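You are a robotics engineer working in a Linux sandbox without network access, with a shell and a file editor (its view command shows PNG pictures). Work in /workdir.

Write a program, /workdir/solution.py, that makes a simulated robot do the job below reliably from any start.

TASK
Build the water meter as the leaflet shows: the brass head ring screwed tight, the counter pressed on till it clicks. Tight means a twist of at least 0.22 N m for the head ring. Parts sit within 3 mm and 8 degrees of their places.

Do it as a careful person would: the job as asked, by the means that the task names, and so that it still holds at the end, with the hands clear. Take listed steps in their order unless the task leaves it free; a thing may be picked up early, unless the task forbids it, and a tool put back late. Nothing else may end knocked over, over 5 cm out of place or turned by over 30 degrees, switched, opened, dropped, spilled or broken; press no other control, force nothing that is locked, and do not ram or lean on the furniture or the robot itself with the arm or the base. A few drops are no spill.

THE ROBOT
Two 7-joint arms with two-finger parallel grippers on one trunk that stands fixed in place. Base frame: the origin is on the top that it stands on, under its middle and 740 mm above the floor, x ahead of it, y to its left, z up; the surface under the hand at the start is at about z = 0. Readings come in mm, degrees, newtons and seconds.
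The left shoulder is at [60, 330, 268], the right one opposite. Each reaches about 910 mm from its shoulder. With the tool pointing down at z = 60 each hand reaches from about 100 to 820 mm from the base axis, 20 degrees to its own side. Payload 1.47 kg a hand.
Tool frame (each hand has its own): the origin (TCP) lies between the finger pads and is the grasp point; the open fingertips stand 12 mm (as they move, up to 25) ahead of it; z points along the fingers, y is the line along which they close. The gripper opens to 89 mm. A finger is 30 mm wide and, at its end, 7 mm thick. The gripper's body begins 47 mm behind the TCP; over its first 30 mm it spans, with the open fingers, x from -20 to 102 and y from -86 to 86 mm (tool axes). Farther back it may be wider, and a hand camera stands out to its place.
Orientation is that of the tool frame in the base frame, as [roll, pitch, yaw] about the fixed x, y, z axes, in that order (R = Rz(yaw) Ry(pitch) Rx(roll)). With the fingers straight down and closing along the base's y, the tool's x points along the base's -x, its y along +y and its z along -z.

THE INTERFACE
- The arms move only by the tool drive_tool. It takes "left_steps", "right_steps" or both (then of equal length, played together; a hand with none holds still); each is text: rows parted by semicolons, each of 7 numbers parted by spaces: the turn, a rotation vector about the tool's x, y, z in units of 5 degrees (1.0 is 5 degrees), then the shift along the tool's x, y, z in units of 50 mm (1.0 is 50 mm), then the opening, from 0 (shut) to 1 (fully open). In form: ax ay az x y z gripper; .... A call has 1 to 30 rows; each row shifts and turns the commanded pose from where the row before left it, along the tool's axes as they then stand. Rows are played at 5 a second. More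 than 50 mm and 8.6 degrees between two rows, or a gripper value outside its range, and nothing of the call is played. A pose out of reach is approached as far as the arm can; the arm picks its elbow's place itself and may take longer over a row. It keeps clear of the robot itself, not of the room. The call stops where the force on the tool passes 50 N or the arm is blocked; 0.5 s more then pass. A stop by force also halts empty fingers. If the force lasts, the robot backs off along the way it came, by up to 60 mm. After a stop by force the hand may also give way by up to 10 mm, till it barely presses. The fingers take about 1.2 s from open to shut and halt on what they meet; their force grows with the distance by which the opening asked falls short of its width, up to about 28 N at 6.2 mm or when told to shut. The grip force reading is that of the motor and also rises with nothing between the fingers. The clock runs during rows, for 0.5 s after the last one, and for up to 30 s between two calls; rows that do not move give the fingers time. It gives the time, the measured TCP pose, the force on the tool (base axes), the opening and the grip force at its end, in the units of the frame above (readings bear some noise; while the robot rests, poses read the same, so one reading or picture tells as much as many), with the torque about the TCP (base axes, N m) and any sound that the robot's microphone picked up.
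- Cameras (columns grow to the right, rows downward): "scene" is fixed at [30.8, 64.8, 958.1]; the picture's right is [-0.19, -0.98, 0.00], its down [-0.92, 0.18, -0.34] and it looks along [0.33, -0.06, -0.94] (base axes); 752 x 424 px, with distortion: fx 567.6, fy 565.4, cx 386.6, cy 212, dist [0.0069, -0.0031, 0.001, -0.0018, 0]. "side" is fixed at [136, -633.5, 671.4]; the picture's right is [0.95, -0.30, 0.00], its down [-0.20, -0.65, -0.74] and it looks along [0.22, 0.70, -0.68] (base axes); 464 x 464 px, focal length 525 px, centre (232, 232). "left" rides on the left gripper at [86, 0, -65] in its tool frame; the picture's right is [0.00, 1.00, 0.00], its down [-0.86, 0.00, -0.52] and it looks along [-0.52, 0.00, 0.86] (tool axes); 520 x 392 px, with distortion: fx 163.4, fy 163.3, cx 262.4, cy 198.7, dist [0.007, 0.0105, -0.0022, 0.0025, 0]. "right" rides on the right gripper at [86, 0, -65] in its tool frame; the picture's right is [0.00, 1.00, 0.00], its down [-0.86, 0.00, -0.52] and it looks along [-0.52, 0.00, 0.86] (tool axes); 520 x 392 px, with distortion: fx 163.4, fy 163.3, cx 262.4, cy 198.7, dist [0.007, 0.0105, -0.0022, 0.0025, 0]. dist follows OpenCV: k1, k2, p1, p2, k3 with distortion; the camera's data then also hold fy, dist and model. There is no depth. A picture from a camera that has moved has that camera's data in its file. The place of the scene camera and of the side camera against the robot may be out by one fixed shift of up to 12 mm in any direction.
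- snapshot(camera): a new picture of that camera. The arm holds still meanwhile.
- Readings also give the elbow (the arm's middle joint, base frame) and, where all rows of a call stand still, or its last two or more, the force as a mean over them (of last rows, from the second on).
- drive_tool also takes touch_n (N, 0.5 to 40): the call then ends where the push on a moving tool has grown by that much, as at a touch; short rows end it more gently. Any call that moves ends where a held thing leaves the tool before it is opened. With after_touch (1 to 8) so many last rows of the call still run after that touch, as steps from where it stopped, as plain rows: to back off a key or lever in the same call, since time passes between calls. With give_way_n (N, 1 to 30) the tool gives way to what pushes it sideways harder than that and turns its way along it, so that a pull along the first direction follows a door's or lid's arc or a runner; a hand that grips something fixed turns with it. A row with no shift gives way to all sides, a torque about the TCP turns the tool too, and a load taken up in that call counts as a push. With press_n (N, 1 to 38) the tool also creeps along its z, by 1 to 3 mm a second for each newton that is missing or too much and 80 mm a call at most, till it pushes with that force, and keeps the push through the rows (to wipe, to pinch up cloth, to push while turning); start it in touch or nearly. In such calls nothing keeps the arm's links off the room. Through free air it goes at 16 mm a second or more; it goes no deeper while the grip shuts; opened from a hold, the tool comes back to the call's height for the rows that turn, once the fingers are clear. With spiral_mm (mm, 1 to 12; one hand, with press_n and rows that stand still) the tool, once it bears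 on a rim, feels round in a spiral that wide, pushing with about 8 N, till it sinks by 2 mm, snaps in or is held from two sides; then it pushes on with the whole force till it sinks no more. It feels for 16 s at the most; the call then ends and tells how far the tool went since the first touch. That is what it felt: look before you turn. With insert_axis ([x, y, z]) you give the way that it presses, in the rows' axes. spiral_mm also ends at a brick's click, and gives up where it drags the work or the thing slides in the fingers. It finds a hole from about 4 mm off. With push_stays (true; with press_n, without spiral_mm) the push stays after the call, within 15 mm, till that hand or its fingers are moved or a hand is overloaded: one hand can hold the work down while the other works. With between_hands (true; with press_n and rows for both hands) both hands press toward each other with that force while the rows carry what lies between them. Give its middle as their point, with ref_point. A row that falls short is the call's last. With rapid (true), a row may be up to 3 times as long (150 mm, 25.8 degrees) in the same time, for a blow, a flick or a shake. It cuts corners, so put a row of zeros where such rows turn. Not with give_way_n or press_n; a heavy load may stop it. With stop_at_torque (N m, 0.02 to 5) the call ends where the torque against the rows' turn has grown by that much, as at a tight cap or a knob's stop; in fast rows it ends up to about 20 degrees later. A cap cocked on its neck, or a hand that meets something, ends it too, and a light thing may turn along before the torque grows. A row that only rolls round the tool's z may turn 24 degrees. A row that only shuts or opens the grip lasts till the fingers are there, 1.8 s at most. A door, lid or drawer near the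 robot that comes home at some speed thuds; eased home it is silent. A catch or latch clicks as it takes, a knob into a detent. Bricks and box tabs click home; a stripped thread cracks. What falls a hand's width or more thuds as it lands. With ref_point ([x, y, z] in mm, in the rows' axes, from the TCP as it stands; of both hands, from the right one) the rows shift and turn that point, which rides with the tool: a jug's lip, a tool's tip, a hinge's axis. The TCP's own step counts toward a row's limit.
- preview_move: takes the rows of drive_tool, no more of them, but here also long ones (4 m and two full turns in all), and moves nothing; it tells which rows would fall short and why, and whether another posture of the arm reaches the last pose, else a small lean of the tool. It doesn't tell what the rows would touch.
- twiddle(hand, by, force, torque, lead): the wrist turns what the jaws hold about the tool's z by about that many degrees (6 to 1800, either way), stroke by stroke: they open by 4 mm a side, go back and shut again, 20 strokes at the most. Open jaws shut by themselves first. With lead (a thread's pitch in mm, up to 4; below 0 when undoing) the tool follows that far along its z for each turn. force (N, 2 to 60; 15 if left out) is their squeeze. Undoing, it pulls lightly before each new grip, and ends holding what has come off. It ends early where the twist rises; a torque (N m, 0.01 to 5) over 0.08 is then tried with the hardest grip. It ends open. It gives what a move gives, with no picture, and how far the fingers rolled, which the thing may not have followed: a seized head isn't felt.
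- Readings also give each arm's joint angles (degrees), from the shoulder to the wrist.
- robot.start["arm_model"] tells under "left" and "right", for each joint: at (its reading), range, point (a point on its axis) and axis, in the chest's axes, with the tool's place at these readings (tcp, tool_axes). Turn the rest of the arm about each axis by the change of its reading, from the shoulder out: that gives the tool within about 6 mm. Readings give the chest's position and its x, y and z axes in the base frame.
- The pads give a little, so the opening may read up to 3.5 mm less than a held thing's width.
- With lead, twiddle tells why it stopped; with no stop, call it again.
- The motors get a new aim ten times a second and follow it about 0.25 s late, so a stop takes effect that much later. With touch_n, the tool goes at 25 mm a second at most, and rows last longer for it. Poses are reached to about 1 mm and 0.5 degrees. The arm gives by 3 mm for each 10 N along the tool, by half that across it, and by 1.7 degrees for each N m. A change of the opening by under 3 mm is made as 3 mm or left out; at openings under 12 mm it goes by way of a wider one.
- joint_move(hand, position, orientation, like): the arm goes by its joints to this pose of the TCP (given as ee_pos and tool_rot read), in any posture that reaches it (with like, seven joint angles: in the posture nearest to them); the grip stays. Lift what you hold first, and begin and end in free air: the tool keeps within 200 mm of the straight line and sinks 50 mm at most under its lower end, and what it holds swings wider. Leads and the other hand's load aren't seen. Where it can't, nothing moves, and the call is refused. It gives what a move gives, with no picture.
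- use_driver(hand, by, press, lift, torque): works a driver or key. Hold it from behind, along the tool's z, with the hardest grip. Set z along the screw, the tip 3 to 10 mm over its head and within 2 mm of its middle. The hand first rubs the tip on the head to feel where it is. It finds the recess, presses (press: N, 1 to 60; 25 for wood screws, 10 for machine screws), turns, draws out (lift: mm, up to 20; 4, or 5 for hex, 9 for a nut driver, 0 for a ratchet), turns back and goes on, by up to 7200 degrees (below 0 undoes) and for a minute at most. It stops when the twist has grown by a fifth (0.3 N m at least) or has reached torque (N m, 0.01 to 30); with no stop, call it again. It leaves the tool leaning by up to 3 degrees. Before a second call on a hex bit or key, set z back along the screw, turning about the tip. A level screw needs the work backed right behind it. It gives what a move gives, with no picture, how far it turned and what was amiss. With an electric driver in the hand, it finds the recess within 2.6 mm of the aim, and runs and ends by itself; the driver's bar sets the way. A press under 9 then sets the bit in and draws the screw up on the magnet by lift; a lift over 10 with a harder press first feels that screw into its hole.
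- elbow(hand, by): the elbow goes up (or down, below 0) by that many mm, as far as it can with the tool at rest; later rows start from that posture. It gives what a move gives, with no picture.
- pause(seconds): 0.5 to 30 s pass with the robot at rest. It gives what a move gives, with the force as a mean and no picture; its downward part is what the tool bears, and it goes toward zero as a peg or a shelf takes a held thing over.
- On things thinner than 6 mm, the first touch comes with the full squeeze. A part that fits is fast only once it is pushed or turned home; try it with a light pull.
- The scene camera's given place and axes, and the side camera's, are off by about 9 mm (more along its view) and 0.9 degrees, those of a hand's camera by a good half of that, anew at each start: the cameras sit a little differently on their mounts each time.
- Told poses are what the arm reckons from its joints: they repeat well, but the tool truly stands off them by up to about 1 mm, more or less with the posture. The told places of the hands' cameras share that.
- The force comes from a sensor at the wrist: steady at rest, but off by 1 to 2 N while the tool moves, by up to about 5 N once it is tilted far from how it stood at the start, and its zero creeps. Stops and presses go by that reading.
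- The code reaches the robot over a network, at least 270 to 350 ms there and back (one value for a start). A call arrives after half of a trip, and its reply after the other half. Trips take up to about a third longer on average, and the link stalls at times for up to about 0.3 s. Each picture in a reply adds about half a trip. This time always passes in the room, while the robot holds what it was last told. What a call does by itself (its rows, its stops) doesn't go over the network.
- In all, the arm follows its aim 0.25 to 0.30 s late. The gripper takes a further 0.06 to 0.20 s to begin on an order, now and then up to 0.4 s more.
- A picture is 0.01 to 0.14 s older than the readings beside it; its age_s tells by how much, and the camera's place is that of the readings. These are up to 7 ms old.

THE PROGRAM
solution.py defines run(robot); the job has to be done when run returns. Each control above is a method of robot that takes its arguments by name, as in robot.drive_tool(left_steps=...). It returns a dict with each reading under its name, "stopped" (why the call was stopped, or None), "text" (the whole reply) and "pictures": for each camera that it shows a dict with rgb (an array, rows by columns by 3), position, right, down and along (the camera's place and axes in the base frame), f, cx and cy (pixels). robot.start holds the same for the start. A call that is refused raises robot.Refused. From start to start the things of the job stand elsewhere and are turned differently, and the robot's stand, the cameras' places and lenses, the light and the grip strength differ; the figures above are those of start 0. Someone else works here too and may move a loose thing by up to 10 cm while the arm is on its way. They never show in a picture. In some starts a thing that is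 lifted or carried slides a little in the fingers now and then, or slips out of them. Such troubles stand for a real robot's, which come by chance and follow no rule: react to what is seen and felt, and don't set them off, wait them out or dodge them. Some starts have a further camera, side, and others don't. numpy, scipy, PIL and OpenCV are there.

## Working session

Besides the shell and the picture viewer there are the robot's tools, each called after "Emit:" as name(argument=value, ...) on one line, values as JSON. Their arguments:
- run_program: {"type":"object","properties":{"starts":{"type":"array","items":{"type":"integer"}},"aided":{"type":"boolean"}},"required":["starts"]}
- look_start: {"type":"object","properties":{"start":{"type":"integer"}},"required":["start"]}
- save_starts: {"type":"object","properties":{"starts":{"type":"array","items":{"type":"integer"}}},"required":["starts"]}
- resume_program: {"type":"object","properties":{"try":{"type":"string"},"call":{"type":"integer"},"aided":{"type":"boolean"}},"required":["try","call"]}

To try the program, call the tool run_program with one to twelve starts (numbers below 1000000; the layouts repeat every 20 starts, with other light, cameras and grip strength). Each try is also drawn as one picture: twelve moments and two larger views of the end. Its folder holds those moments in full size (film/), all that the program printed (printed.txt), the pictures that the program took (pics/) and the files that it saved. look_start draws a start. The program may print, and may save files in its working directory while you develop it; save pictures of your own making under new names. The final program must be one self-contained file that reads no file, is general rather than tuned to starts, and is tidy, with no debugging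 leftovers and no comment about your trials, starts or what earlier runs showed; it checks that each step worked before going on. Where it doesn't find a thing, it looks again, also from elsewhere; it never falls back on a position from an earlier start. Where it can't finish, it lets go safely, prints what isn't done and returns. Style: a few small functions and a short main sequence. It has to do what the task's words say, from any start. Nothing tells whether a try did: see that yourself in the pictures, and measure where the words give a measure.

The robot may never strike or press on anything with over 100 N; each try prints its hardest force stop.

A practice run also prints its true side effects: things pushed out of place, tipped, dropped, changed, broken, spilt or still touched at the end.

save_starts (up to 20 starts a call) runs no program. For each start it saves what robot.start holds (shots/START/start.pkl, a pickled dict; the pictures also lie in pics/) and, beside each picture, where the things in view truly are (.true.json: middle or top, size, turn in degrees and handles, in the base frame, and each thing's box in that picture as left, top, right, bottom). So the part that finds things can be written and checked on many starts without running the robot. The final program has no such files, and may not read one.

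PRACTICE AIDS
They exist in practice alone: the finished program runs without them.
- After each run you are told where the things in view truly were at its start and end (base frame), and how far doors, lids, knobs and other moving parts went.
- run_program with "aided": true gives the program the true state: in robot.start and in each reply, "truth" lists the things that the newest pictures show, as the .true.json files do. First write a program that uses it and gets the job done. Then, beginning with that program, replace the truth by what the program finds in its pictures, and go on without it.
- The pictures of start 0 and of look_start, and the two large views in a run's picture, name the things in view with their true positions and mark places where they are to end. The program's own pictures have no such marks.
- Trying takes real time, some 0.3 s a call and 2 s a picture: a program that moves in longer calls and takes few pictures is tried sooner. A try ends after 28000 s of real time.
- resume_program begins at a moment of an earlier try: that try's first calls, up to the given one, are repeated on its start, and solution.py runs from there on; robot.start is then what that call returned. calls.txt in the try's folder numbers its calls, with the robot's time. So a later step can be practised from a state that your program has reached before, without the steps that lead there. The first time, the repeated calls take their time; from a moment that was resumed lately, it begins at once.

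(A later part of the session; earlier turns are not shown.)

```bash
cd /workdir && sed -n 420,850p solution.py
```

```text
        self.points, self.tcp = np.add(model['point'], chest), np.add(model['tcp'], chest)
        self.axes = model['axis'] / np.linalg.norm(model['axis'], axis=1, keepdims=True)
        self.tool = Rot.from_matrix(np.transpose(model['tool_axes'])).as_matrix()
        (R,), (t,) = self.frames(np.zeros((1, 7)))
        balls = [(k, ball) for k, *capsule in LINKS for ball in beads(*capsule)]
        mirror = [1, -np.sign(self.points[0, 1]), 1]
        self.balls = np.array([[*(ball[:3] * mirror + self.points[0] - t[k]) @ R[k], ball[3]] for k, ball in balls])
        self.link = np.array([k for k, _ in balls] + [7] * len(hand_balls(0)))

    def frames(self, q):
        R, t = np.tile(np.eye(3), (len(q), 8, 1, 1)), np.zeros((len(q), 8, 3))
        angle, K = np.radians(q - self.at)[..., None, None], np.cross(np.eye(3), self.axes[:, None])
        turn = np.eye(3) + np.sin(angle) * K + (1 - np.cos(angle)) * (K @ K)
        for i in range(7):
            R[:, i + 1] = R[:, i] @ turn[:, i]
            t[:, i + 1] = t[:, i] + (R[:, i] - R[:, i + 1]) @ self.points[i]
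        return R, t

    def forward(self, q):
        R, t = self.frames(np.atleast_2d(q))
        return R[:, 7] @ self.tcp + t[:, 7], R[:, 7] @ self.tool

    def inverse(self, p, axes, q, rounds=30):
        """Postures near q that reach the poses, and which of them do."""
        low, high = self.low + 9, self.high - 9
        for k in range(rounds + 1):
            R, t = self.frames(q)
            tcp = R[:, 7] @ self.tcp + t[:, 7]
            error = np.c_[(p - tcp) / 300, Rot.from_matrix(axes @ (R[:, 7] @ self.tool).transpose(0, 2, 1)).as_rotvec()]
            if k == rounds:
                return q, np.abs(error).max(1) < 1e-3
            A = np.einsum('nkij,kj->nki', R[:, :7], self.axes)
            P = np.einsum('nkij,kj->nki', R[:, :7], self.points) + t[:, :7]
            J = np.concatenate([np.cross(A, tcp[:, None] - P) / 300, A], 2)
            for _ in range(2):
                step = (J @ np.linalg.solve(J.transpose(0, 2, 1) @ J + 1e-3 * np.eye(6), error[..., None]))[..., 0]
                J[((q <= low) & (step < 0)) | ((q >= high) & (step > 0))] = 0
            step *= np.minimum(1, 0.5 / (np.abs(step).max(1, keepdims=True) + 1e-9))
            q = np.clip(q + np.degrees(step), low, high)

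    def shape(self, q, opening):
        R, t = self.frames(np.atleast_2d(q))
        hand = hand_balls(opening)
        balls = np.r_[self.balls, np.c_[hand[:, :3] @ self.tool.T + self.tcp, hand[:, 3]]]
        return np.einsum('nkij,kj->nki', R[:, self.link], balls[:, :3]) + t[:, self.link], balls[:, 3]


class Arm:
    def __init__(self, cell, side):
        self.cell, self.robot, self.side = cell, cell.robot, side
        self.chain = Chain(self.robot.start['arm_model'][side], self.robot.start['chest position'])
        self.outward = np.sign(self.chain.points[0, 1])
        self.mount, self.tint, self.grip, self.held, self.sounds = np.zeros(6), (0, 0), OPEN, None, ''
        self.read(self.robot.start)
        self.aim = self.p, self.R

    def read(self, reply):
        self.reply, self.width = reply, reply[self.side + '_width']
        self.p, self.q = np.array(reply[self.side + '_ee_pos']), np.array(reply[self.side + '_joint angles'])
        self.R = Rot.from_euler('xyz', reply[self.side + '_tool_rot'], degrees=True).as_matrix()
        self.sounds += str(reply.get('heard') or '')
        if self.held and (self.width < 1 or 'left the tool' in str(reply['stopped'])):
            name = self.cell.todo()[0].name
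            self.cell.places[name] = Place(self.foot() * [1, 1, 0], score=1)
            self.held, self.aim = None, (self.p, self.R)
            raise Slipped(f'the {name} slipped out')

    def foot(self):
        """Where the foot of the held part is."""
        return self.p + self.R @ self.held.p

    def drive(self, rows, **options):
        """Plays rows of turn and shift at the present grip; tells why they were stopped."""
        for i in range(0, len(rows), 30):
            text = '; '.join(' '.join(f'{v:.5f}' for v in (*row, self.grip / OPEN)) for row in rows[i:i + 30])
            self.read(self.robot.drive_tool(**{self.side + '_steps': text}, **options))
            if self.reply['stopped']:
                self.aim = self.p, self.R
                return self.reply['stopped']

    def go(self, p, R=None, step=25.0, **options):
        """Moves in a straight line; tells whether the tool got there."""
        (start, axes), R = self.aim, self.aim[1] if R is None else R
        turn = Rot.from_matrix(axes.T @ R).as_rotvec(degrees=True)
        n = int(np.ceil(max(1, np.linalg.norm(p - start) / step, np.linalg.norm(turn) / 6)))
        rows = [[*turn / n / 5, *(p - start) @ axes @ turned(turn * i / n) / n / 50] for i in range(n)]
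        there = not self.drive(rows, **options) and np.linalg.norm(self.p - p) < 3
        self.aim = (p, R) if there else (self.p, self.R)
        return there

    def shift(self, by, **options):
        return self.go(self.aim[0] + by, **options)

    def rest(self):
        self.read(self.robot.pause(seconds=0.5))

    def home_in(self, p, step=2.5):
        """Brings the measured TCP to p, unless it feels the same touch twice; gives how far it is short."""
        for touch in range(3, 9):
            before = self.p
            self.shift(p - self.p, step=step, touch_n=touch)
            self.rest()
            if min(np.linalg.norm(self.p - p), np.linalg.norm(self.p - before)) < 0.6:
                break
        return np.linalg.norm(self.p - p)

    def roomward(self, p):
        """The level direction from p in which the hand has more room: off its column, or to the middle of its reach."""
        way = (p - self.chain.points[0]) * [1, 1, 0]
        if np.linalg.norm(way) > 170:
            way = np.array([300.1 - p[0], 150 * self.outward - p[1], 0])
        return way / np.linalg.norm(way)

    def rise(self, level, step=15):
        """Goes up to the level, and steps aside where the robot's own body is in the way."""
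        for attempt in range(6):
            if self.aim[0][2] > level - 1 or self.shift(UP * (level - self.aim[0][2]), step=step):
                return
            if attempt:
                self.shift(self.roomward(self.p) * 25 + UP * 10, step=step)
        raise Stuck('the hand cannot rise')

        self.grip = min(opening, OPEN)
        self.drive([[0] * 6])

    def picture(self):
        self.rest()
        reply = self.robot.snapshot(camera=self.side)
        return reply['pictures'][self.side]

    def look(self):
        picture = self.picture()
        return View(picture, self.width, self.mount, self.tint)

    def room(self, q):
        """How far each posture keeps from the robot itself, the table, the leaflet and the things on the table."""
        other, cell = self.cell.other(self), self.cell
        (Y,), ry = other.chain.shape(other.q, other.width)
        (X, r), k = self.chain.shape(q, self.width), self.chain.link
        hand, middle = k == 7, (k == 3) | (k == 4)
        pairs = [((k > 4) & ~hand, k <= 2), (hand, (k == 2) | middle), (middle, k == 0)]
        (p, R), guard = self.chain.forward(q), guard_balls(self.width)
        columns = np.vstack([COLUMN + [*arm.chain.points[0], 0] for arm in cell.arms])
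        bulk, things, zone = (k > 1) & (r > 18), cell.obstacles(), guard[:, :3] @ R.transpose(0, 2, 1) + p[:, None]
        return np.min([*[gaps(X[:, a], r[a], X[:, b], r[b]) for a, b in pairs],
                       gaps(zone, guard[:, 3], columns[:, :3], columns[:, 3]) + 25,
                       gaps(X[:, k > 1], r[k > 1], np.r_[cell.trunk[:, :3], Y], np.r_[cell.trunk[:, 3], ry]),
                       gaps(X[:, bulk], r[bulk], things[:, :3], things[:, 3]) + 22,
                       (X[..., 2] - r)[:, bulk & (r > 20)].min(1) + 10,
                       ((cell.front - X[..., 0] + 0.58 * np.minimum(X[..., 2], 330)) * 0.86 - r).min(1) + 20,
                       (cell.half_width - np.abs(X[..., 1] - cell.centre[1]) - r).min(1)], 0)

    def aloft(self, q):
        """In which postures the fingertips and what they hold pass over everything on the table."""
        points = [(x, y * (self.width / 2 + 7), tip(self.width)) for x in (-15, 15) for y in (-1, 1)]
        if self.held:
            points += list(rims(self.cell.todo()[0]) @ self.held.R.T + self.held.p)
        p, R = self.chain.forward(q)
        X = points @ R.transpose(0, 2, 1) + p[:, None]
        over_meter = np.linalg.norm((X - self.cell.centre)[..., :2], axis=-1) < 50
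        return (X[..., 2] > np.maximum(57, over_meter * (self.cell.top() + 6))).all(1)

    def postures(self, path, R, least=27):
        """Postures from which one of the tool paths (n, stops, 3) can be followed with room to spare.
        Gives them with the number of their path and a price, which is high for little room or a flip of the wrist."""
        k = np.repeat(np.arange(len(R)), max(30, 200 // len(R)))
        q = rng.uniform(self.chain.low, self.chain.high, (len(k), 7))
        q[::4] = self.q + rng.normal(0, 20, q[::4].shape)
        room = np.full(len(k), 45.0)
        for stop in reversed(range(path.shape[1])):
            if len(k):
                q, reached = self.chain.inverse(path[k, stop], R[k], q)
                room = np.minimum(room, self.room(q)) * reached
                q, k, room = q[room > least], k[room > least], room[room > least]
        return q, k, 400 * (q[:, 5] * (self.q[5] if self.held else 1) < 0) - 10 * room

    def leg(self, a, b):
        """Postures on the way from a to b; they neither tilt nor lift a held part, if that can be helped."""
        q = np.linspace(a, b, int(np.linalg.norm((b - a) * JOINT_WEIGHT) / 3) + 2)
        if self.held:
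            p, R = self.chain.forward(q)
            p[:, 2], up = np.linspace(p[0, 2], p[-1, 2], len(q)), np.linspace(R[0, 2], R[-1, 2], len(q))
            up = np.einsum('nij,nj->ni', R, up / np.linalg.norm(up, axis=1, keepdims=True))
            for axes in (Rot.from_rotvec(np.cross(up, UP)).as_matrix() @ R, R):
                level = self.chain.inverse(p, axes, q, 8)[0]
                if np.abs(np.diff(level, axis=0)).max() < 20:
                    return level[1:]
        return q[1:]

    def scatter(self, goals, floor, ceiling, n=900):
        """Random postures round the way to the goals, and which of them have the tool at a fit height and lean."""
        mix = rng.uniform(0, 1, (n, 1))
        seeds = self.q * mix + goals[rng.integers(len(goals), size=n)] * (1 - mix)
        seeds += rng.normal(0, 60, (n, 7)) * rng.random((n, 1))
        p, R = self.chain.forward(seeds)
        p[:, 2] = rng.uniform(floor + 20, min(ceiling - 20, floor + 200), n)
        yaw = np.degrees(np.arctan2(R[:, 1, 1], R[:, 0, 1])) - 90
        leans = [lean_of(R[2]) for R in self.chain.forward(np.r_[self.q[None], goals])[1]]
        spare = 0 if self.held else 15
        return self.chain.inverse(p, facing(yaw, rng.uniform(min(leans) - spare, max(leans) + spare, n)), seeds, 15)

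    def route(self, goals, price, floor, ceiling, tilt, least):
        """The cheapest clear way to one of the goal postures, on a roadmap that is checked only where it is used."""
        def clear(q):
            p, R = self.chain.forward(q)
            return ((self.room(q) > least) & self.aloft(q) & (p[:, 2] > floor) & (p[:, 2] < ceiling)
                    & (-R[:, 2, 2] > np.cos(np.radians(tilt))))
        least = min(least, self.room(self.q[None])[0] - 3)
        q, reached = self.scatter(goals, floor, ceiling)
        nodes, ends = np.r_[self.q[None], goals, q[reached & clear(q)]], slice(1, len(goals) + 1)
        D = cdist(nodes * JOINT_WEIGHT, nodes * JOINT_WEIGHT)
        cost = np.where(D <= np.sort(D, 1)[:, min(20, len(D) - 1), None], 15 + D + D * D / 400, 0)
        cost[0, ends], checked = 15 + D[0, ends], set()
        for _ in range(400):
            total, before = dijkstra(csr_matrix(cost), directed=False, indices=0, return_predecessors=True)
            way = [1 + np.argmin(total[ends] + price)]
            if np.isinf(total[way[0]]):
                return None
            while way[0]:
                way.insert(0, before[way[0]])
            for a, b in set(zip(way, way[1:])) - checked:
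                if clear(self.leg(nodes[a], nodes[b]))[:-1].all():
                    checked.add((a, b))
                else:
                    cost[a, b] = cost[b, a] = 0
            if set(zip(way, way[1:])) <= checked:
                return nodes[way], way[-1] - 1

    def joint_move(self, q):
        (p,), (R,) = self.chain.forward(q)
        self.read(self.robot.joint_move(hand=self.side, position=p.tolist(), like=q.tolist(),
                                        orientation=Rot.from_matrix(R).as_euler('xyz', degrees=True).tolist()))
        self.aim = (self.p, self.R) if self.reply['stopped'] else (p, R)
        return not self.reply['stopped']

    def follow(self, way):
        """Goes along the way in short moves, slowly with a part in the hand; tells whether it got through."""
        for a, b in zip(way, way[1:]):
            stops = self.leg(a, b)[::-7 if self.held else -16][::-1]
            for q, p, R in zip(stops, *self.chain.forward(stops)):
                if self.held and not self.go(p, R, step=18) and 'force' in str(self.reply['stopped']):
                    return False
                if self.held and np.abs(self.q - q).max() < 10:
                    continue
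                try:
                    if not self.joint_move(q):
                        return False
                except self.robot.Refused:
                    if np.allclose(q, stops[-1]):
                        return False
        return True

    def travel(self, goals, price, floor=125, tilt=80):
        """Goes to one of the goal postures with the TCP above the floor; gives its number."""
        usable = np.flatnonzero(self.aloft(goals)) if len(goals) else []
        if not len(usable):
            raise OutOfReach('a place is out of reach')
        self.rise(floor + 5)
        for k, least in enumerate((26, 28, 36, 45, 24, 30)):
            effort = np.linalg.norm((goals - self.q) * JOINT_WEIGHT, axis=1) + price
            near = usable[np.argsort(effort[usable])[:150]]
            floor = min(floor, self.chain.forward(goals[near])[0][:, 2].min() - 3)
            ceiling = max(floor + 140, self.p[2] + 40) + 90 * k
            plan = self.route(goals[near], price[near], floor, ceiling, tilt + 15 * k, least)
            if plan and self.follow(plan[0]):
                return near[plan[1]]
            price = price + 300 * (np.abs(goals - goals[near[plan[1] if plan else 0]])[:, :6].max(1) < 25)
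        raise Stuck('the arm finds no way')

    def visit(self, p, yaws=YAWS, leans=(0, 12, 24), **options):
        """Brings the fingers to point at p from there, at any of the yaws."""
        for lean in leans:
            R = facing(np.array(yaws, float), lean)
            q, _, price = self.postures((p - R[:, :, 2] * [p[2], p[2], 0])[:, None], R)
            if len(q):
                break
        self.travel(q, price, **options)



# ---------------------------------------------------------------- the job

SURVEY = [(300, 320, 180), (300, 80, 90), (220, 150, 180), (260, 430, 180)]
FOUND, SEEN, FLATTEST = 0.7, 0.58, -62
RESTS = {SEAL.name: 67, HEAD.name: 41, COUNTER.name: 73}


class Cell:
    """The robot and what it knows of the table."""

    def __init__(self, robot):
        self.robot, self.trunk = robot, np.vstack([beads(*capsule) for capsule in TRUNK])
        self.arms = [Arm(self, 'left'), Arm(self, 'right')]
        self.front, self.half_width, self.centre, self.built = 410, 630, np.zeros(3), [BODY]
        self.places, self.bare, self.tried, self.handled, self.screwed = {}, None, [], False, 0

    def other(self, arm):
        return self.arms[arm is self.arms[0]]

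    def meter(self):
        """What is built so far, as one part, and its place."""
        tubes = [(a, b, low + part.seat, high + part.seat) for part in self.built for a, b, low, high in part.tubes]
        colours = [(r, z + part.seat, colour) for part in self.built for r, z, colour in part.colours[-1:]]
        return BODY._replace(tubes=tubes, colours=BODY.colours[:1] + colours), Place(self.centre)

    def todo(self):
        return STEPS[len(self.built) - 1:]

    def top(self):
        return height(self.meter()[0])

    def obstacles(self):
        loose = [(*place.p[:2], 25, 30) for place in self.places.values()]
        return np.array(loose + [(*self.centre[:2], self.top() - 25, 28)])

    def free_arm(self, p):
        """The arm on that side of the meter, with the other one out of its way."""
        arm = self.arms[int(p[1] < self.centre[1])]
        park(self.other(arm))
        return arm


def park(arm):
    spot = np.array([290, 490 * arm.outward, 270])
    if np.linalg.norm(arm.p - spot) > 20:
        arm.visit(spot, [90, 135, 180, 225, 270])


def survey(cell, nudge=0):
    """Looks over the whole table with both hands, and sets their cameras' mounts from the fingers."""
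    views = []
    for arm in cell.arms:
        park(cell.other(arm))
        arm.set_grip(OPEN)
        pictures = []
        for x, y, yaw in SURVEY:
            arm.visit(np.array([x, y * arm.outward, 200]), [yaw * arm.outward + nudge + d for d in (-10, 0, 10)])
            pictures.append(arm.picture())
        arm.mount = np.median([find_mount(View(picture, arm.width)) for picture in pictures], 0)
        arm.tint = grey_point(pictures)
        views += [View(picture, arm.width, arm.mount, arm.tint) for picture in pictures]
    return views


def loose(cell, views, part, hints=()):
    """Places where the part may be, apart from the robot, the meter and the other parts; the likeliest first."""
    taken = [(cell.centre, 24 + part.width / 2 if part.lies else 45), (np.zeros(3), 55)]
    taken += [(arm.chain.points[0], 55) for arm in cell.arms]
    taken += [(place.p, 25) for name, place in cell.places.items() if name != part.name]
    found = [place for view in views for place in sightings(view, part, [cell.meter()], hints)
             if place.p[0] < cell.front + 30 or not part.lies]
    for place in ranked(found):
        if all(np.hypot(*(middle(part, place) - spot)[:2]) > radius for spot, radius in taken):
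            taken.append((middle(part, place), 25))
            yield place


def set_up(cell, attempt):
    """Finds the meter's body and the loose parts, and from them the space between the leaflet and the side walls."""
    for arm in cell.arms:
        arm.go(np.array([min(arm.p[0], 380), arm.p[1], max(arm.p[2], 280)]))
    views = survey(cell, 25 * attempt)
    body = best([place for view in views for place in sightings(view, BODY)])
    if body.score < FOUND:
        raise Stuck('the meter is not to be found')
    cell.centre, cell.half_width = body.p * [1, 1, 0], 840
    for part in reversed(STEPS):
        cell.places[part.name] = best(loose(cell, views, part))
    cell.front = max(cell.centre[0] + 135, *[place.p[0] + 35 for place in cell.places.values()])


def guesses(cell, part, attempt):
    """Where to look for a part: where it was seen last, then wherever new surveys show something like it."""
    if cell.places[part.name].score > 0 and attempt % 4 < 3:
        yield cell.places[part.name]
    for _ in range(2):
        yield from islice(loose(cell, survey(cell, rng.uniform(-40, 40)), part), 6 if part.lies else 3)


def examine(cell, arm, view, part, place):
    """Looks at a part that may have toppled from three sides, to see how it rests."""
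    spot, views, yaws = middle(part, place) * [1, 1, 0], [view], YAWS
    for _ in range(3):
        with suppress(Stuck):
            arm.visit(spot + UP * 115, yaws, (30, 15), floor=105)
            views.append(arm.look())
            yaws = yaws[facing(yaws)[:, :, 1] @ arm.R[:, 1] < 0.25]
    others = [cell.meter()]
    place = best([refined(views, part, start, others) for start in restings(views, part, spot, others)[:3]])
    if part.name in (STRAINER.name, CHAMBER.name):
        reverse = place._replace(p=2 * middle(part, place) - place.p, R=place.R * [-1, 1, -1])
        place = max(place, reverse, key=lambda way: openness(views, part, way))
    return place


def bare_spot(cell, arm, view):
    """A spot in easy reach, away from the meter, where the picture shows nothing but the table or a tray's floor."""
    handy = np.array([280, cell.centre[1] + 200 * arm.outward, 3])
    spots = handy + list(product(range(-120, 121, 12), range(-240, 241, 12), [0]))
    X = spots[:, None] + np.vstack([circle(r, 0, 4)[:, :3] for r in range(5, 50, 5)])
    busy = np.linalg.norm(view.sample(view.edges[0], X), axis=-1) + 1 - view.sample(view.free, X)
    neighbours = (cdist(spots, cell.obstacles()[:, :3]) < 85).sum(1)
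    crowded = (np.linalg.norm(spots - cell.centre, axis=1) < 135) + 0.03 * neighbours
    return spots[np.argmin(2000 * (busy.mean(1) + crowded) + np.linalg.norm(spots - handy, axis=1))]


def find(cell, part, attempt):
    """Brings a hand over the loose part; gives that arm, its view and the part's place.
    The white basket needs a better fit than the others, since the leaflet's print resembles it."""
    enough = 0.95 if part.name == STRAINER.name else FOUND
    for guess in guesses(cell, part, attempt):
        spot = middle(part, guess) * [1, 1, 0]
        arm = cell.free_arm(spot)
        with suppress(Stuck):
            arm.visit(spot + UP * 135)
        view = arm.look()
        for place in loose(cell, [view], part, [spot]):
            if place.score > enough and np.linalg.norm(place.p - spot) < 130:
                place = examine(cell, arm, view, part, place) if part.lies else place
                if place.score > enough:
                    cell.places[part.name], cell.bare = place, bare_spot(cell, arm, view)
                    cell.front = max(cell.front, (place.p[0] + 35) * (place.score > 1))
                    return arm, view, place
    raise Stuck(f'the {part.name} is not to be found')


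def grip_spot(part, place):
    return place.p + place.R[:, 2] * (height(part) - part.depth)
```

```bash
cd /workdir && sed -n 850,1255p solution.py
```

```text
def grip_point(part, place, R, offset):
    """Where the TCP stands for a grip; the wall of a seal that leans lies higher or lower."""
    side = R[..., 1] * offset[1]
    return grip_spot(part, place) + R @ offset + side @ turned(np.degrees(np.cross(place.R[:, 2], UP))) - side


def toppled(place):
    return place.R[2, 2] < 0.7


def lying(place):
    return abs(place.R[2, 2]) < 0.7


def grips(part, place):
    """Ways to take a part, the best first: the tool's lean, and the TCP's offset from the grip spot in tool axes.
    The soft seal is pinched by its wall, with the corners of the fingers, so that it stays round."""
    if part.wall:
        return [(lean, np.array([13.5, side * part.wall, 1 - tip(part.width)]))
                for lean in (-25, -35, -45, -55) for side in (1, -1)]
    if toppled(place):
        space = grip_spot(part, place)[2] - place.p[2] + lowest(part, place.R) - 2.5
        return [(lean, UP * (min(10, space - abs(lean) / 4) - tip(part.width))) for lean in (25, 15, 5, -5, -20)]
    return [(lean, -UP * (tip(part.width) + abs(lean) / 8)) for lean in (0, 6, -6, 12, -12, 18, -18, 25)]


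def outer_fingers(offset):
    """The sides on which a finger comes down outside the part."""
    return [np.sign(offset[1])] if offset[1] else [1, -1]


def clutter(view, part, place, yaws, opening, offset):
    """For each yaw, how much the picture shows (a rim, a neighbour) where the fingers would come down."""
    reach = 12 if part.wall else 18
    feet = np.array([(x, offset[1] + side * (opening / 2 + y), 0)
                     for side in outer_fingers(offset) for y in range(-1, 12, 3) for x in range(-reach, reach + 1, 3)])
    X = feet @ facing(yaws).transpose(0, 2, 1) + grip_spot(part, place)
    return np.linalg.norm(view.sample(view.edges[0], X), axis=-1).mean(1)


def grip_yaws(part, place):
    """The yaws that fit a part, and their price; one that lies is best taken with its top toward the camera."""
    if not lying(place):
        return YAWS, 0
    yaws = np.degrees(np.arctan2(place.R[1, 2], place.R[0, 2])) + np.array([180, 0])
    return (yaws + 90, 0) if part.ends else (yaws, np.array([0, 3000]))


def approach(cell, arm, view, part, place):
    """Chooses a grip unlike those that were tried, from which the way to the meter is short.
    Goes to a pose above and beside the grip, and gives the grip's axes and offset."""
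    arm.set_grip(part.width + (10 if part.wall else 16))
    ways, (yaws, backward) = grips(part, place), grip_yaws(part, place)
    spot, lean = (place.p + UP * 15, FLATTEST) if toppled(place) else (cell.centre + UP * 125, ways[0][0])
    onward = arm.postures(np.tile(spot, (len(YAWS), 1, 1)), facing(YAWS, lean))[0]
    options, cheapest = [], np.inf
    for rank, ((lean, offset), aside) in enumerate(product(ways, (55 * arm.roomward(place.p), UP * 35))):
        R = facing(yaws, lean)
        p = grip_point(part, place, R, offset)
        trouble = 60 * rank + backward + 1500 * clutter(view, part, place, yaws, arm.grip, offset)
        trouble += np.minimum(60 * (p[:, 2].max() - p[:, 2]), 400)
        trouble += sum(500 * (outer_fingers(offset)[0] * R[:, :, 1] @ side > 0.87) for side in cell.tried)
        q, k, price = arm.postures(np.stack([p + aside + UP * 62, p + UP * 50, p], 1), R)
        detour = cdist(q * JOINT_WEIGHT, onward * JOINT_WEIGHT).min(1, initial=300)
        price += trouble[k] + 4 * np.maximum(detour - 110, 0)
        options.append((q, R[k], np.tile(offset, (len(k), 1)), price))
        cheapest = price.min(initial=cheapest)
        if cheapest < trouble.min() - 330:
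            break
    q, R, offsets, price = map(np.concatenate, zip(*options))
    chosen = arm.travel(q, price, floor=115)
    cell.tried += [side * R[chosen, :, 1] for side in outer_fingers(offsets[chosen])]
    return R[chosen], offsets[chosen]


def measure(cell, views, part, place):
    """The place of a loose part from several pictures; it is taken to be level unless a tilt fits clearly better."""
    others = [cell.meter()]
    if place.R[2, 2] > (0.98 if part.wall else 0.7):
        place = Place(place.p * [1, 1, 0] + UP * (3 if place.p[2] < 9.5 else PLATE))
    level = fit(views, part, place, [2.5, 2.5, 1.2, 0, 0], others)
    tilted = fit(views, part, level, [1.5, 1.5, 1.5, 6, 6], others, level.R)
    place = tilted if tilted.score > 1.2 * level.score else level
    each = [fit([view], part, place, [0.4, 0.4, 0, 0, 0], others).score for view in views]
    if min(each) < SEEN:
        raise Stuck(f'the {part.name} has moved')
    cell.places[part.name] = place
    return place


def check_grip(arm, part):
    """Any hold will do for a toppled part; the others have to read their own width."""
    if abs(arm.width - part.width) > (part.width - 5 if part.lies else 2.5 if part.wall else 4.5):
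        raise Stuck(f'the {part.name} is not gripped as it should be')


def shut(cell, arm, part):
    """Shuts the fingers on the part, and opens them again if what they meet has another width."""
    arm.set_grip(0)
    arm.set_grip(0)
    try:
        check_grip(arm, part)
    except Stuck:
        release(cell, arm, part)
        raise


def take(cell, arm, view, part, place):
    """Grips the part and lifts it."""
    R, offset = approach(cell, arm, view, part, place)
    views = [arm.look()]
    arm.go(grip_point(part, place, R, offset) + UP * 50, R)
    views.append(arm.look())
    place = measure(cell, views, part, place)
    goal = grip_point(part, place, R, offset)
    arm.shift(goal + UP * 35 - arm.p)
    short = arm.home_in(goal)
    if short > (14 if toppled(place) else 1.5):
        raise Stuck(f'the fingers met something on the way to the {part.name}')
    view = arm.look()
    place = measure(cell, views + [view], part, place)
    cell.handled = True
    shut(cell, arm, part)
    x, y, z = place.R[:, 2] @ view.tool
    axes = turned([-90 * np.sign(y), 0, 0] if part.ends else [0, np.degrees(np.arctan2(x, z)), 0])
    spot = (grip_point(part, place, R, offset) - R @ offset - view.tcp) @ view.tool * [1, 0, 1] - offset * [0, 1, 0]
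    arm.held = Place(spot - axes[:, 2] * (height(part) - part.depth), axes)
    arm.rise(arm.p[2] + max(cell.top(), 55) + 15 - place.p[2] + lowest(part, place.R), step=10)
    check_grip(arm, part)


def set_down(cell, arm, part):
    """Stands the held part on the bare spot, or else where it was taken from."""
    for spot in (cell.bare, middle(part, cell.places[part.name]) * [1, 1, 0] + UP * 3):
        with suppress(Stuck):
            carry(cell, arm, part, spot)
            cell.places[part.name] = Place(spot, score=1)
            break
    arm.home_in(arm.p - UP * (arm.foot()[2] + 10), step=4)
    release(cell, arm, part)


def stand_up(cell, arm, view, part, place):
    """Gives a toppled part a quarter turn; where there is no room for that, it brings it out by its ends."""
    try:
        take(cell, arm, view, part, place)
    except OutOfReach:
        take(cell, arm, view, endwise(part) if lying(place) else part, place)
    set_down(cell, arm, part)


def pick(cell, part, attempt):
    """Takes the part, after standing it up if it has toppled; gives the arm that holds it."""
    shape = fallen(part) if cell.handled or attempt > 1 else part
    for turns in range(4):
        arm, view, place = find(cell, shape, 0 if turns else attempt)
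        if not toppled(place):
            take(cell, arm, view, part, place)
            return arm
        stand_up(cell, arm, view, shape, place)
    raise Stuck(f'the {part.name} does not stand up')


def in_hand(arm, view, part):
    """Checks that the part is still held, and follows it if it has slid down; gives its place.
    A seal that has slid hangs aslant, and has to be taken anew."""
    check_grip(arm, part)
    place, pinch = view.placed(arm.held), view.tcp + view.tool @ (grip_spot(part, arm.held) * [1, 0, 1])
    same = fit([view], part, place, [0.7, 0.7, 0, 0, 0])
    slid = fit([view], part, place, [0.7, 0.7, 4, *[8 * bool(part.wall)] * 2], pivot=pinch)
    now = slid if slid.score > (1.3 if part.wall else 1.15) * same.score else same
    if now.score < 0.5 or (part.wall and now is slid):
        raise Stuck(f'the {part.name} has shifted in the fingers')
    arm.held = Place((now.p - view.tcp) @ view.tool, view.tool.T @ now.R)
    return now


def find_meter(cell, view, others=()):
    """Finds the axis of what is built so far, and searches the picture if it is not where it was."""
    meter, place = cell.meter()
    found = fit([view], meter, place, [2, 2, 0, 0, 0], others)
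    if found.score < FOUND:
        spots = [spot * [1, 1, 0] for part in (BODY, cell.built[-1]) for spot in candidates(view, part, part.seat)]
        found = best([found, *[fit([view], meter, Place(spot), [4, 4, 0, 0, 0], others) for spot in spots]])
    if found.score < SEEN:
        raise Stuck('the meter is not to be seen')
    cell.centre = found.p


def carry(cell, arm, part, spot, back=0):
    """Brings the held part over the spot, or so far short of it that the camera sees the spot.
    It turns the part upright, or as near to that as the hand can lean."""
    lean = max(FLATTEST, lean_of(arm.held.R[:, 2])) if abs(arm.held.R[1, 2]) < 0.7 else 0
    R = facing(YAWS, lean)
    axes = R[0] @ arm.held.R
    down = spot - R @ middle(part, arm.held) + UP * (lowest(part, axes) + axes[2, 2] * height(part) / 2)
    over = down + UP * (max(cell.top(), 55) + 15 - spot[2])
    q, _, price = arm.postures(np.stack([over - R[:, :, 0] * [back, back, 0], over, down], 1), R)
    arm.travel(q, price, floor=over[0, 2] - 8, tilt=abs(lean) + 30)


def lower(arm, part, level):
    """Lowers the held part till it touches, feeling for the way in if it meets a rim; tells whether it got home."""
    def miss():
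        check_grip(arm, part)
        return arm.foot()[2] - level
    arm.shift(-UP * (miss() + 7), step=2, touch_n=3)
    if miss() > 3:
        arm.drive([[0] * 6] * 3, press_n=6, spiral_mm=4, insert_axis=(-arm.R[2]).tolist())
    return -5 < miss() < (10 if part in (STRAINER, CHAMBER) else 5)


def hang(arm, part, level):
    """Lowers the seal as far as the fingers go, round the cover's stub; from there it drops onto its seat."""
    arm.home_in(arm.p + UP * (level - arm.foot()[2]), step=2)
    check_grip(arm, part)
    return arm.foot()[2] < level + 8


def insert(cell, arm, part):
    """Lines the part up with the meter by sight and sets it in."""
    for _ in range(3):
        carry(cell, arm, part, cell.centre + UP * part.seat, back=40)
        view = arm.look()
        now = in_hand(arm, view, part)
        find_meter(cell, view, [(part, now)])
        step = cell.centre + UP * (cell.top() + 5) - now.p
        if np.hypot(*step[:2]) < 60:
            arm.home_in(view.tcp + step, step=5)
            if (hang if part.wall else lower)(arm, part, RESTS.get(part.name, part.seat)):
                return
            arm.shift(UP * (cell.top() + 15 - arm.foot()[2]), step=5)
    raise Stuck(f'the {part.name} does not go in')


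def release(cell, arm, part):
    arm.set_grip(max(part.width, arm.width) + (4 if part.wall else 12))
    arm.held = None
    arm.rise(cell.top() + 70)


def hover(cell, arm, low, R=facing(YAWS)):
    """Brings the empty hand over the meter, with its wrist free to roll, so that it can come down to `low`."""
    q, k, price = arm.postures(np.tile(cell.centre + UP * [[[cell.top() + 75], [low]]], (len(R), 1, 1)), R)
    return R[k[arm.travel(q, price + np.abs(q[:, 6]))]]


def in_place(cell, views, part):
    """How well the pictures show the part on its seat."""
    place = fit(views, part, Place(cell.centre + UP * part.seat), [1, 1, 1.5, 0, 0], [cell.meter()], colour_weight=1)
    return place.score


def caught(cell, views):
    """The best fit of a seal that hangs aslant on the cover's flange."""
    slants = [(way, turned(np.cross(way, UP) * 27)) for way in circle(1, 0)[:, :3]]
    return best([fit(views, SEAL, Place(cell.centre - 3 * way + UP * 63 - 4 * R[:, 2], R), [1, 1, 0.7, 3, 3],
                     [cell.meter()], colour_weight=1) for way, R in slants])


def unhook(cell, arm, seal):
    """Levels the caught seal with one finger, while the other pushes it from behind to the middle, where it drops."""
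    side = np.degrees(np.arctan2(-seal.R[1, 2], -seal.R[0, 2]))
    way = turned(UP * side)[:, 0]
    arm.set_grip(44)
    R = hover(cell, arm, 92, turned(np.cross(way, UP) * 6) @ facing(side + np.array([90, -90])))
    start = cell.centre - 10 * way + UP * 67.5 - R[:, 2] * tip(44)
    arm.shift(start + UP * 20 - arm.p)
    arm.home_in(start, step=1.5)
    arm.shift(9 * way, step=1)
    arm.rise(cell.top() + 70)


def settle_seal(cell, arm):
    """Looks at the seal from two sides and frees it if it has caught; tells whether it is on the meter."""
    for _ in range(4):
        R = hover(cell, arm, cell.top() + 75)
        views = [arm.look()]
        hover(cell, arm, cell.top() + 75, turned(np.outer(range(120, 250, 20), UP)) @ R)
        views.append(arm.look())
        level, seal = in_place(cell, views, SEAL), caught(cell, views)
        if seal.score < max(0.5, level):
            return level > 0.3
        unhook(cell, arm, seal)
    return True


def seated(cell, arm, part):
    """Looks down on the meter and tells whether the part is in its place."""
    if part is SEAL:
        return settle_seal(cell, arm)
    arm.shift(-arm.R[:, 0] * [40, 40, 0])
    return in_place(cell, [arm.look()], part) > (0.5 if part is COVER else 0.2)


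def tamp(cell, arm, part):
    """Presses a cup home with the fingertips on its rim, and feels whether it is there."""
    arm.set_grip(part.width - 12)
    level = part.seat + height(part) + tip(arm.grip)
    hover(cell, arm, level)
    arm.shift(cell.centre + UP * (level + 25) - arm.p)
    short = arm.home_in(cell.centre + UP * level)
    arm.rise(cell.top() + 70)
    if short > 2:
        raise Stuck(f'the {part.name} is wedged')


def tighten(cell, arm):
    """Screws the head ring down until the twist has risen; within the first two turns that would be a jam."""
    level = HEAD.seat + height(HEAD) - 15 + tip(HEAD.width)
    arm.set_grip(HEAD.width + 12)
    hover(cell, arm, level)
    view = arm.look()
    ring = fit([view], HEAD, Place(cell.centre + UP * RESTS[HEAD.name]), [2, 2, 1.5, 0, 0])
    if arm.home_in(ring.p * [1, 1, 0] + UP * level, step=4) > 3:
        raise Stuck('the fingers do not get round the head ring')
    for _ in range(3):
        arm.read(cell.robot.twiddle(hand=arm.side, by=1500, force=20, torque=0.35, lead=1.25))
        arm.aim, cell.screwed = (arm.p, arm.R), cell.screwed + arm.reply.get('fingers rolled', 0)
        if 'twist' in (arm.reply['stopped'] or '') and cell.screwed > 720:
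            break
    else:
        raise Stuck('the head ring does not get tight')
    release(cell, arm, HEAD)


def click(cell, arm):
    """Presses on the middle of the counter with the shut fingers until it clicks."""
    level = RESTS[COUNTER.name] + height(COUNTER) + tip(0)
    arm.set_grip(0)
    hover(cell, arm, level)
    view = arm.look()
    counter = fit([view], COUNTER, Place(cell.centre + UP * RESTS[COUNTER.name]), [2, 2, 1, 0, 0])
    arm.shift((counter.p - view.tcp) * [1, 1, 0])
    arm.shift(UP * (level - 6 - arm.p[2]), step=3, touch_n=3)
    for force in (24, 31, 38):
        if 'snap' not in arm.sounds:
            arm.drive([[0] * 6] * 6, press_n=force)
    arm.aim = arm.p, arm.R
    arm.rise(cell.top() + 90)
    if 'snap' not in arm.sounds:
        raise Stuck('the counter does not click')


def build(cell, attempt):
    """Puts the next part on the meter, unless an earlier attempt has left it there, and fastens it."""
    part = cell.todo()[0]
    if attempt:
        arm = cell.free_arm(cell.places[part.name].p)
        hover(cell, arm, cell.top() + 75)
    if not (attempt and seated(cell, arm, part)):
        if attempt and part is HEAD:
            settle_seal(cell, arm)
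        arm = pick(cell, part, attempt)
        arm.sounds = ''
        insert(cell, arm, part)
        release(cell, arm, part)
        if not seated(cell, arm, part):
            raise Stuck(f'the {part.name} does not sit in its place')
    if part in (STRAINER, CHAMBER):
        tamp(cell, arm, part)
    if part is HEAD:
        tighten(cell, arm)
    if part is COUNTER:
        click(cell, arm)
    cell.built.append(part)
    cell.tried, cell.handled = [], False
    del cell.places[part.name]


def let_go(cell):
    """Sets a part that is still held back where it stood, and lifts the hands."""
    for arm in cell.arms:
        if arm.held:
            with suppress(Slipped):
                set_down(cell, arm, cell.todo()[0])
        arm.rise(cell.top() + 70)


def withdraw(cell, _):
    let_go(cell)
    for arm in cell.arms:
        park(arm)


def persist(cell, step):
    """Runs a step, and starts it anew when it goes wrong; tells whether it worked in the end."""
    for attempt in range(12):
        try:
            if attempt:
                let_go(cell)
            step(cell, attempt)
            return True
        except (Stuck, Slipped, cell.robot.Refused) as trouble:
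            print(f'Setback: {trouble}.')
    return False


def run(robot):
    cell = Cell(robot)
    going = persist(cell, set_up)
    while going and cell.todo():
        going = persist(cell, build)
    persist(cell, withdraw)
    print('Not done: ' + ', '.join(part.name for part in cell.todo()) if cell.todo() else 'The meter is built.')
```

```bash
cd /workdir && ls runs/094_start238 runs/094_start234; cat runs/094_start238/printed.txt; echo ----; cat runs/094_start234/printed.txt; wc -l runs/094_start238/calls.txt; head -5 runs/094_start238/calls.txt | cut -c1-250; cat res.py; cat build.sh
```

```text
runs/094_start234:
calls.txt
film
film.png
pics
printed.txt
solution.py

runs/094_start238:
calls.txt
film
film.png
pics
printed.txt
solution.py
Setback: the counter has moved.
The meter is built.
----
Setback: the sealing ring has shifted in the fingers.
Setback: the fingers met something on the way to the sealing ring.
Setback: the fingers met something on the way to the sealing ring.
Setback: the fingers met something on the way to the sealing ring.
Setback: the sealing ring is not to be found.
Setback: the sealing ring is not to be found.
Setback: the fingers met something on the way to the sealing ring.
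Setback: the fingers met something on the way to the sealing ring.
Setback: the fingers met something on the way to the sealing ring.
Setback: the sealing ring is not to be found.
Setback: the fingers met something on the way to the sealing ring.
Setback: the fingers met something on the way to the sealing ring.
Not done: sealing ring, head ring, counter
426 runs/094_start238/calls.txt
1 1.3 s drive_tool
2 3.0 s drive_tool
3 4.4 s joint_move
4 6.5 s joint_move
5 7.6 s drive_tool
# res.py RUN TAG INDEX extra.py  -> builds solution.py with STATE, prints the call to resume from
import sys,glob,pickle,re,subprocess
run,tag,idx,extra=sys.argv[1:5]
f=sorted(glob.glob(f'runs/{run}/state_{tag}_{idx}_*.pkl'))[int(sys.argv[5]) if len(sys.argv)>5 else 0]; st=pickle.load(open(f,'rb'))
open('tmp/extra.py','w').write(f'STATE = pickle.loads({pickle.dumps(st)!r})\n'+open(extra).read())
subprocess.run(['./build.sh','tmp/extra.py'])
for l in open(f'runs/{run}/calls.txt'):
    if re.search(rf"\b{st['clock']:.1f}\b",l[:40]): print(st['clock'],l[:120].rstrip())
#!/bin/bash
# build.sh [final]
cd /workdir
if [ "$1" = final ]; then cat src/a_head.py src/b_vision.py src/c_arm.py src/d_task.py | grep -v '#DBG' > solution.py
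else cat src/a_head.py src/b_vision.py src/c_arm.py src/d_task.py dbg.py src/e_debug.py $1 > solution.py; fi
python -m py_compile solution.py && wc -l solution.py
```

```bash
cd /workdir && awk '{printf "%s:%s%s ", $1,$2,substr($4,1,1)} END{print ""}' runs/094_start238/calls.txt | fold -w 200; ls runs/094_start238/pics | tr '\n' ' '; echo; cat sq.py; cat fl.py
```

```text
1:1.3d 2:3.0d 3:4.4j 4:6.5j 5:7.6d 6:9.6j 7:12.9j 8:14.2p 9:14.6s 10:17.1j 11:18.4p 12:18.7s 13:21.4j 14:22.7p 15:23.1s 16:25.3j 17:26.7p 18:27.0s 19:30.1j 20:31.1d 21:34.4j 22:35.7p 23:36.0s 24:39.0j
 25:40.4p 26:40.7s 27:44.3j 28:45.7p 29:46.0s 30:48.1j 31:49.5p 32:49.8s 33:73.3j 34:75.4j 35:77.2j 36:78.5p 37:78.9s 38:81.3d 39:83.9j 40:85.8j 41:87.7j 42:89.0p 43:89.3s 44:91.1d 45:92.4p 46:92.8s 4
7:94.5d 48:98.2d 49:99.5p 50:100.6d 51:101.9p 52:103.2p 53:103.6s 54:106.2d 55:107.3d 56:109.6d 57:112.2d 58:114.5d 59:116.7d 60:119.0d 61:120.3p 62:120.7s 63:123.8d 64:125.2p 65:126.3d 66:127.6p 67:1
28.7d 68:130.0p 69:134.3d 70:135.8d 71:137.2d 72:138.5d 73:139.8p 74:140.2s 75:142.0d 76:143.6d 77:145.6j 78:146.6d 79:149.7d 80:151.0p 81:152.5d 82:154.1d 83:156.7j 84:158.4j 85:159.8p 86:160.1s 87:1
62.9d 88:165.7j 89:167.0p 90:167.3s 91:169.2d 92:170.6p 93:170.9s 94:172.7d 95:176.3d 96:177.8p 97:179.1p 98:179.4s 99:181.7d 100:182.8d 101:185.1d 102:187.6d 103:189.8d 104:191.3j 105:193.7d 106:195.
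1p 107:195.4s 108:198.6d 109:199.9p 110:201.0d 111:202.3p 112:207.4d 113:208.6d 114:210.3d 115:211.6d 116:212.9p 117:213.2s 118:215.3d 119:216.9d 120:218.4j 121:219.5d 122:222.4d 123:223.7p 124:224.8d
 125:226.1p 126:227.5d 127:229.0d 128:230.6j 129:232.4j 130:233.7p 131:234.1s 132:236.4d 133:238.7j 134:240.6j 135:241.9p 136:242.2s 137:244.0d 138:245.3p 139:245.7s 140:247.4d 141:251.2d 142:252.6p 1
43:253.7d 144:255.1p 145:256.4p 146:256.7s 147:259.3d 148:260.4d 149:262.8d 150:264.8d 151:266.5d 152:268.2d 153:269.8j 154:271.7d 155:273.0p 156:273.3s 157:276.5d 158:277.8p 159:280.1d 160:299.7d 161
:301.2d 162:302.8d 163:304.1d 164:305.4p 165:305.8s 166:308.1j 167:309.4p 168:309.7s 169:311.9d 170:314.9j 171:316.3p 172:316.6s 173:319.1d 174:320.5p 175:320.9s 176:323.4d 177:327.0d 178:328.4p 179:3
29.4d 180:330.8p 181:331.8d 182:333.2p 183:334.2d 184:335.5p 185:336.6d 186:337.9p 187:339.0d 188:340.3p 189:341.6p 190:342.0s 191:344.5d 192:345.5d 193:348.2d 194:350.3d 195:353.2d 196:354.5p 197:354
.8s 198:358.1d 199:359.4p 200:360.4d 201:361.8p 202:365.1d 203:366.6d 204:368.3d 205:369.5d 206:370.9p 207:371.2s 208:373.9j 209:375.5j 210:377.0j 211:378.6j 212:380.3j 213:383.2j 214:384.8j 215:386.4
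j 216:387.8j 217:390.3j 218:393.0j 219:394.2j 220:396.2j 221:397.8j 222:399.4j 223:400.7p 224:401.0s 225:404.0d 226:408.4j 227:410.8j 228:413.3j 229:414.7p 230:415.0s 231:416.8d 232:418.1p 233:418.4s 
234:420.3d 235:424.4d 236:425.7p 237:426.8d 238:428.1p 239:429.2d 240:430.5p 241:431.6d 242:432.9p 243:433.9d 244:435.3p 245:436.3d 246:437.7p 247:439.0p 248:439.3s 249:442.0d 250:443.0d 251:445.9d 25
2:448.0d 253:450.7d 254:453.4d 255:454.8j 256:456.1p 257:456.4s 258:459.4d 259:460.7p 260:463.8d 261:465.1p 262:466.1d 263:467.5p 264:468.5d 265:469.9p 266:471.0d 267:472.3p 268:473.4d 269:474.7p 270:
475.8d 271:477.1p 272:478.7d 273:480.3d 274:484.2j 275:485.5p 276:485.9s 277:489.8j 278:491.1p 279:491.4s 280:494.8d 281:497.6j 282:498.9d 283:502.6d 284:503.9p 285:506.6d 286:508.4d 287:511.0j 288:51
2.3p 289:512.6s 290:516.5j 291:517.9p 292:518.2s 293:522.3j 294:523.6p 295:524.0s 296:526.6d 297:529.3j 298:530.6p 299:530.9s 300:532.7d 301:534.0p 302:534.3s 303:536.1d 304:539.8d 305:541.1p 306:542.
2d 307:543.5p 308:544.8p 309:545.1s 310:548.3d 311:549.4d 312:552.2d 313:554.0d 314:556.3d 315:558.6d 316:560.0j 317:561.3p 318:561.6s 319:564.9d 320:566.2p 321:567.3d 322:568.6p 323:569.7d 324:571.0p
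 325:572.0d 326:573.4p 327:574.5d 328:575.9p 329:576.9d 330:578.2p 331:583.5d 332:586.7d 333:588.2d 334:590.1d 335:591.4d 336:592.7p 337:593.0s 338:594.4d 339:597.3j 340:598.6p 341:598.9s 342:604.2d 3
43:605.5p 344:606.6d 345:607.9p 346:681.7t 347:683.1d 348:685.2d 349:687.6j 350:689.0p 351:689.3s 352:691.8d 353:694.3j 354:696.0j 355:697.3p 356:697.6s 357:699.4d 358:700.7p 359:701.0s 360:702.9d 361
:706.7d 362:708.0p 363:709.1d 364:710.4p 365:711.7p 366:712.0s 367:715.6d 368:718.3j 369:720.9j 370:722.1d 371:723.5p 372:723.8s 373:725.8j 374:727.6j 375:729.0p 376:729.3s 377:731.4d 378:734.8j 379:7
36.1p 380:736.5s 381:738.2d 382:739.5p 383:739.9s 384:741.7d 385:745.4d 386:746.7p 387:747.8d 388:749.1p 389:750.4p 390:750.8s 391:754.0d 392:755.1d 393:758.0d 394:759.9d 395:762.1d 396:763.5j 397:765
.7d 398:767.1p 399:767.4s 400:770.6d 401:771.9p 402:772.9d 403:774.3p 404:775.3d 405:776.6p 406:778.6d 407:781.9d 408:783.4d 409:784.8d 410:786.1d 411:787.4p 412:787.7s 413:790.0d 414:792.1j 415:793.4
p 416:793.7s 417:795.2d 418:799.1d 419:801.2d 420:802.9d 421:803.9d 422:806.9j 423:808.4j 424:809.8j 425:812.0j 426:813.2j 
000_left.json 000_left.png 000_right.json 000_right.png 000_scene.json 000_scene.png 000_side.json 000_side.png 011_left.json 011_left.png 015_left.json 015_left.png 018_left.json 018_left.png 022_left.json 022_left.png 028_right.json 028_right.png 032_right.json 032_right.png 036_right.json 036_right.png 040_right.json 040_right.png 047_left.json 047_left.png 055_left.json 055_left.png 058_left.json 058_left.png 067_left.json 067_left.png 079_left.json 079_left.png 093_left.json 093_left.png 108_left.json 108_left.png 113_left.json 113_left.png 116_left.json 116_left.png 122_left.json 122_left.png 132_left.json 132_left.png 144_left.json 144_left.png 159_left.json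 159_left.png 165_left.json 165_left.png 168_left.json 168_left.png 176_left.json 176_left.png 187_left.json 187_left.png 198_left.json 198_left.png 201_left.json 201_left.png 206_left.json 206_left.png 209_left.json 209_left.png 225_left.json 225_left.png 233_left.json 233_left.png 243_left.json 243_left.png 262_right.json 262_right.png 268_right.json 268_right.png 272_right.json 272_right.png 288_right.json 288_right.png 297_right.json 297_right.png 318_right.json 318_right.png 321_right.json 321_right.png 332_right.json 332_right.png 335_right.json 335_right.png 338_right.json 338_right.png 342_right.json 342_right.png 345_right.json 345_right.png 353_right.json 353_right.png 362_right.json 362_right.png 382_right.json 382_right.png 387_right.json 387_right.png 398_right.json 398_right.png 403_right.json 403_right.png 406_right.json 406_right.png 413_right.json 413_right.png 420_right.json 420_right.png 424_right.json 424_right.png 428_right.json 428_right.png 431_right.json 431_right.png 438_right.json 438_right.png 448_right.json 448_right.png 461_right.json 461_right.png 465_right.json 465_right.png 
# sq.py RUN from to : hand pictures, cropped round the fingers
import sys,glob,cv2,numpy as np
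tiles=[]
for f in sorted(glob.glob(f'runs/{sys.argv[1]}/pics/*_left.png')+glob.glob(f'runs/{sys.argv[1]}/pics/*_right.png')):
    n=int(f.split('/')[-1].split('_')[0])
    if int(sys.argv[2])<=n<=int(sys.argv[3]):
        im=(255*(cv2.imread(f)[110:310,162:362]/255.)**.65).astype(np.uint8).copy(); cv2.putText(im,str(n),(2,12),0,.45,(0,255,255),1); tiles.append(im)
while len(tiles)%8: tiles.append(0*tiles[0])
cv2.imwrite('tmp/a.png',np.vstack([np.hstack(tiles[i:i+8]) for i in range(0,len(tiles),8)]))
# fl.py RUN : first and last film frames of each start
import sys,glob,cv2,numpy as np
tiles=[]
for d in sorted(glob.glob(f'runs/{sys.argv[1]}_start*')):
    f=sorted(glob.glob(d+'/film/*.png')); pair=[cv2.resize(cv2.imread(x),(376,212),interpolation=cv2.INTER_AREA) for x in (f[0],f[-1])]
    im=np.hstack(pair); cv2.putText(im,d[-3:],(2,14),0,.5,(0,255,255),1); tiles.append(im)
while len(tiles)%2: tiles.append(0*tiles[0])
cv2.imwrite('tmp/a.png',np.vstack([np.hstack(tiles[i:i+2]) for i in range(0,len(tiles),2)]))
```

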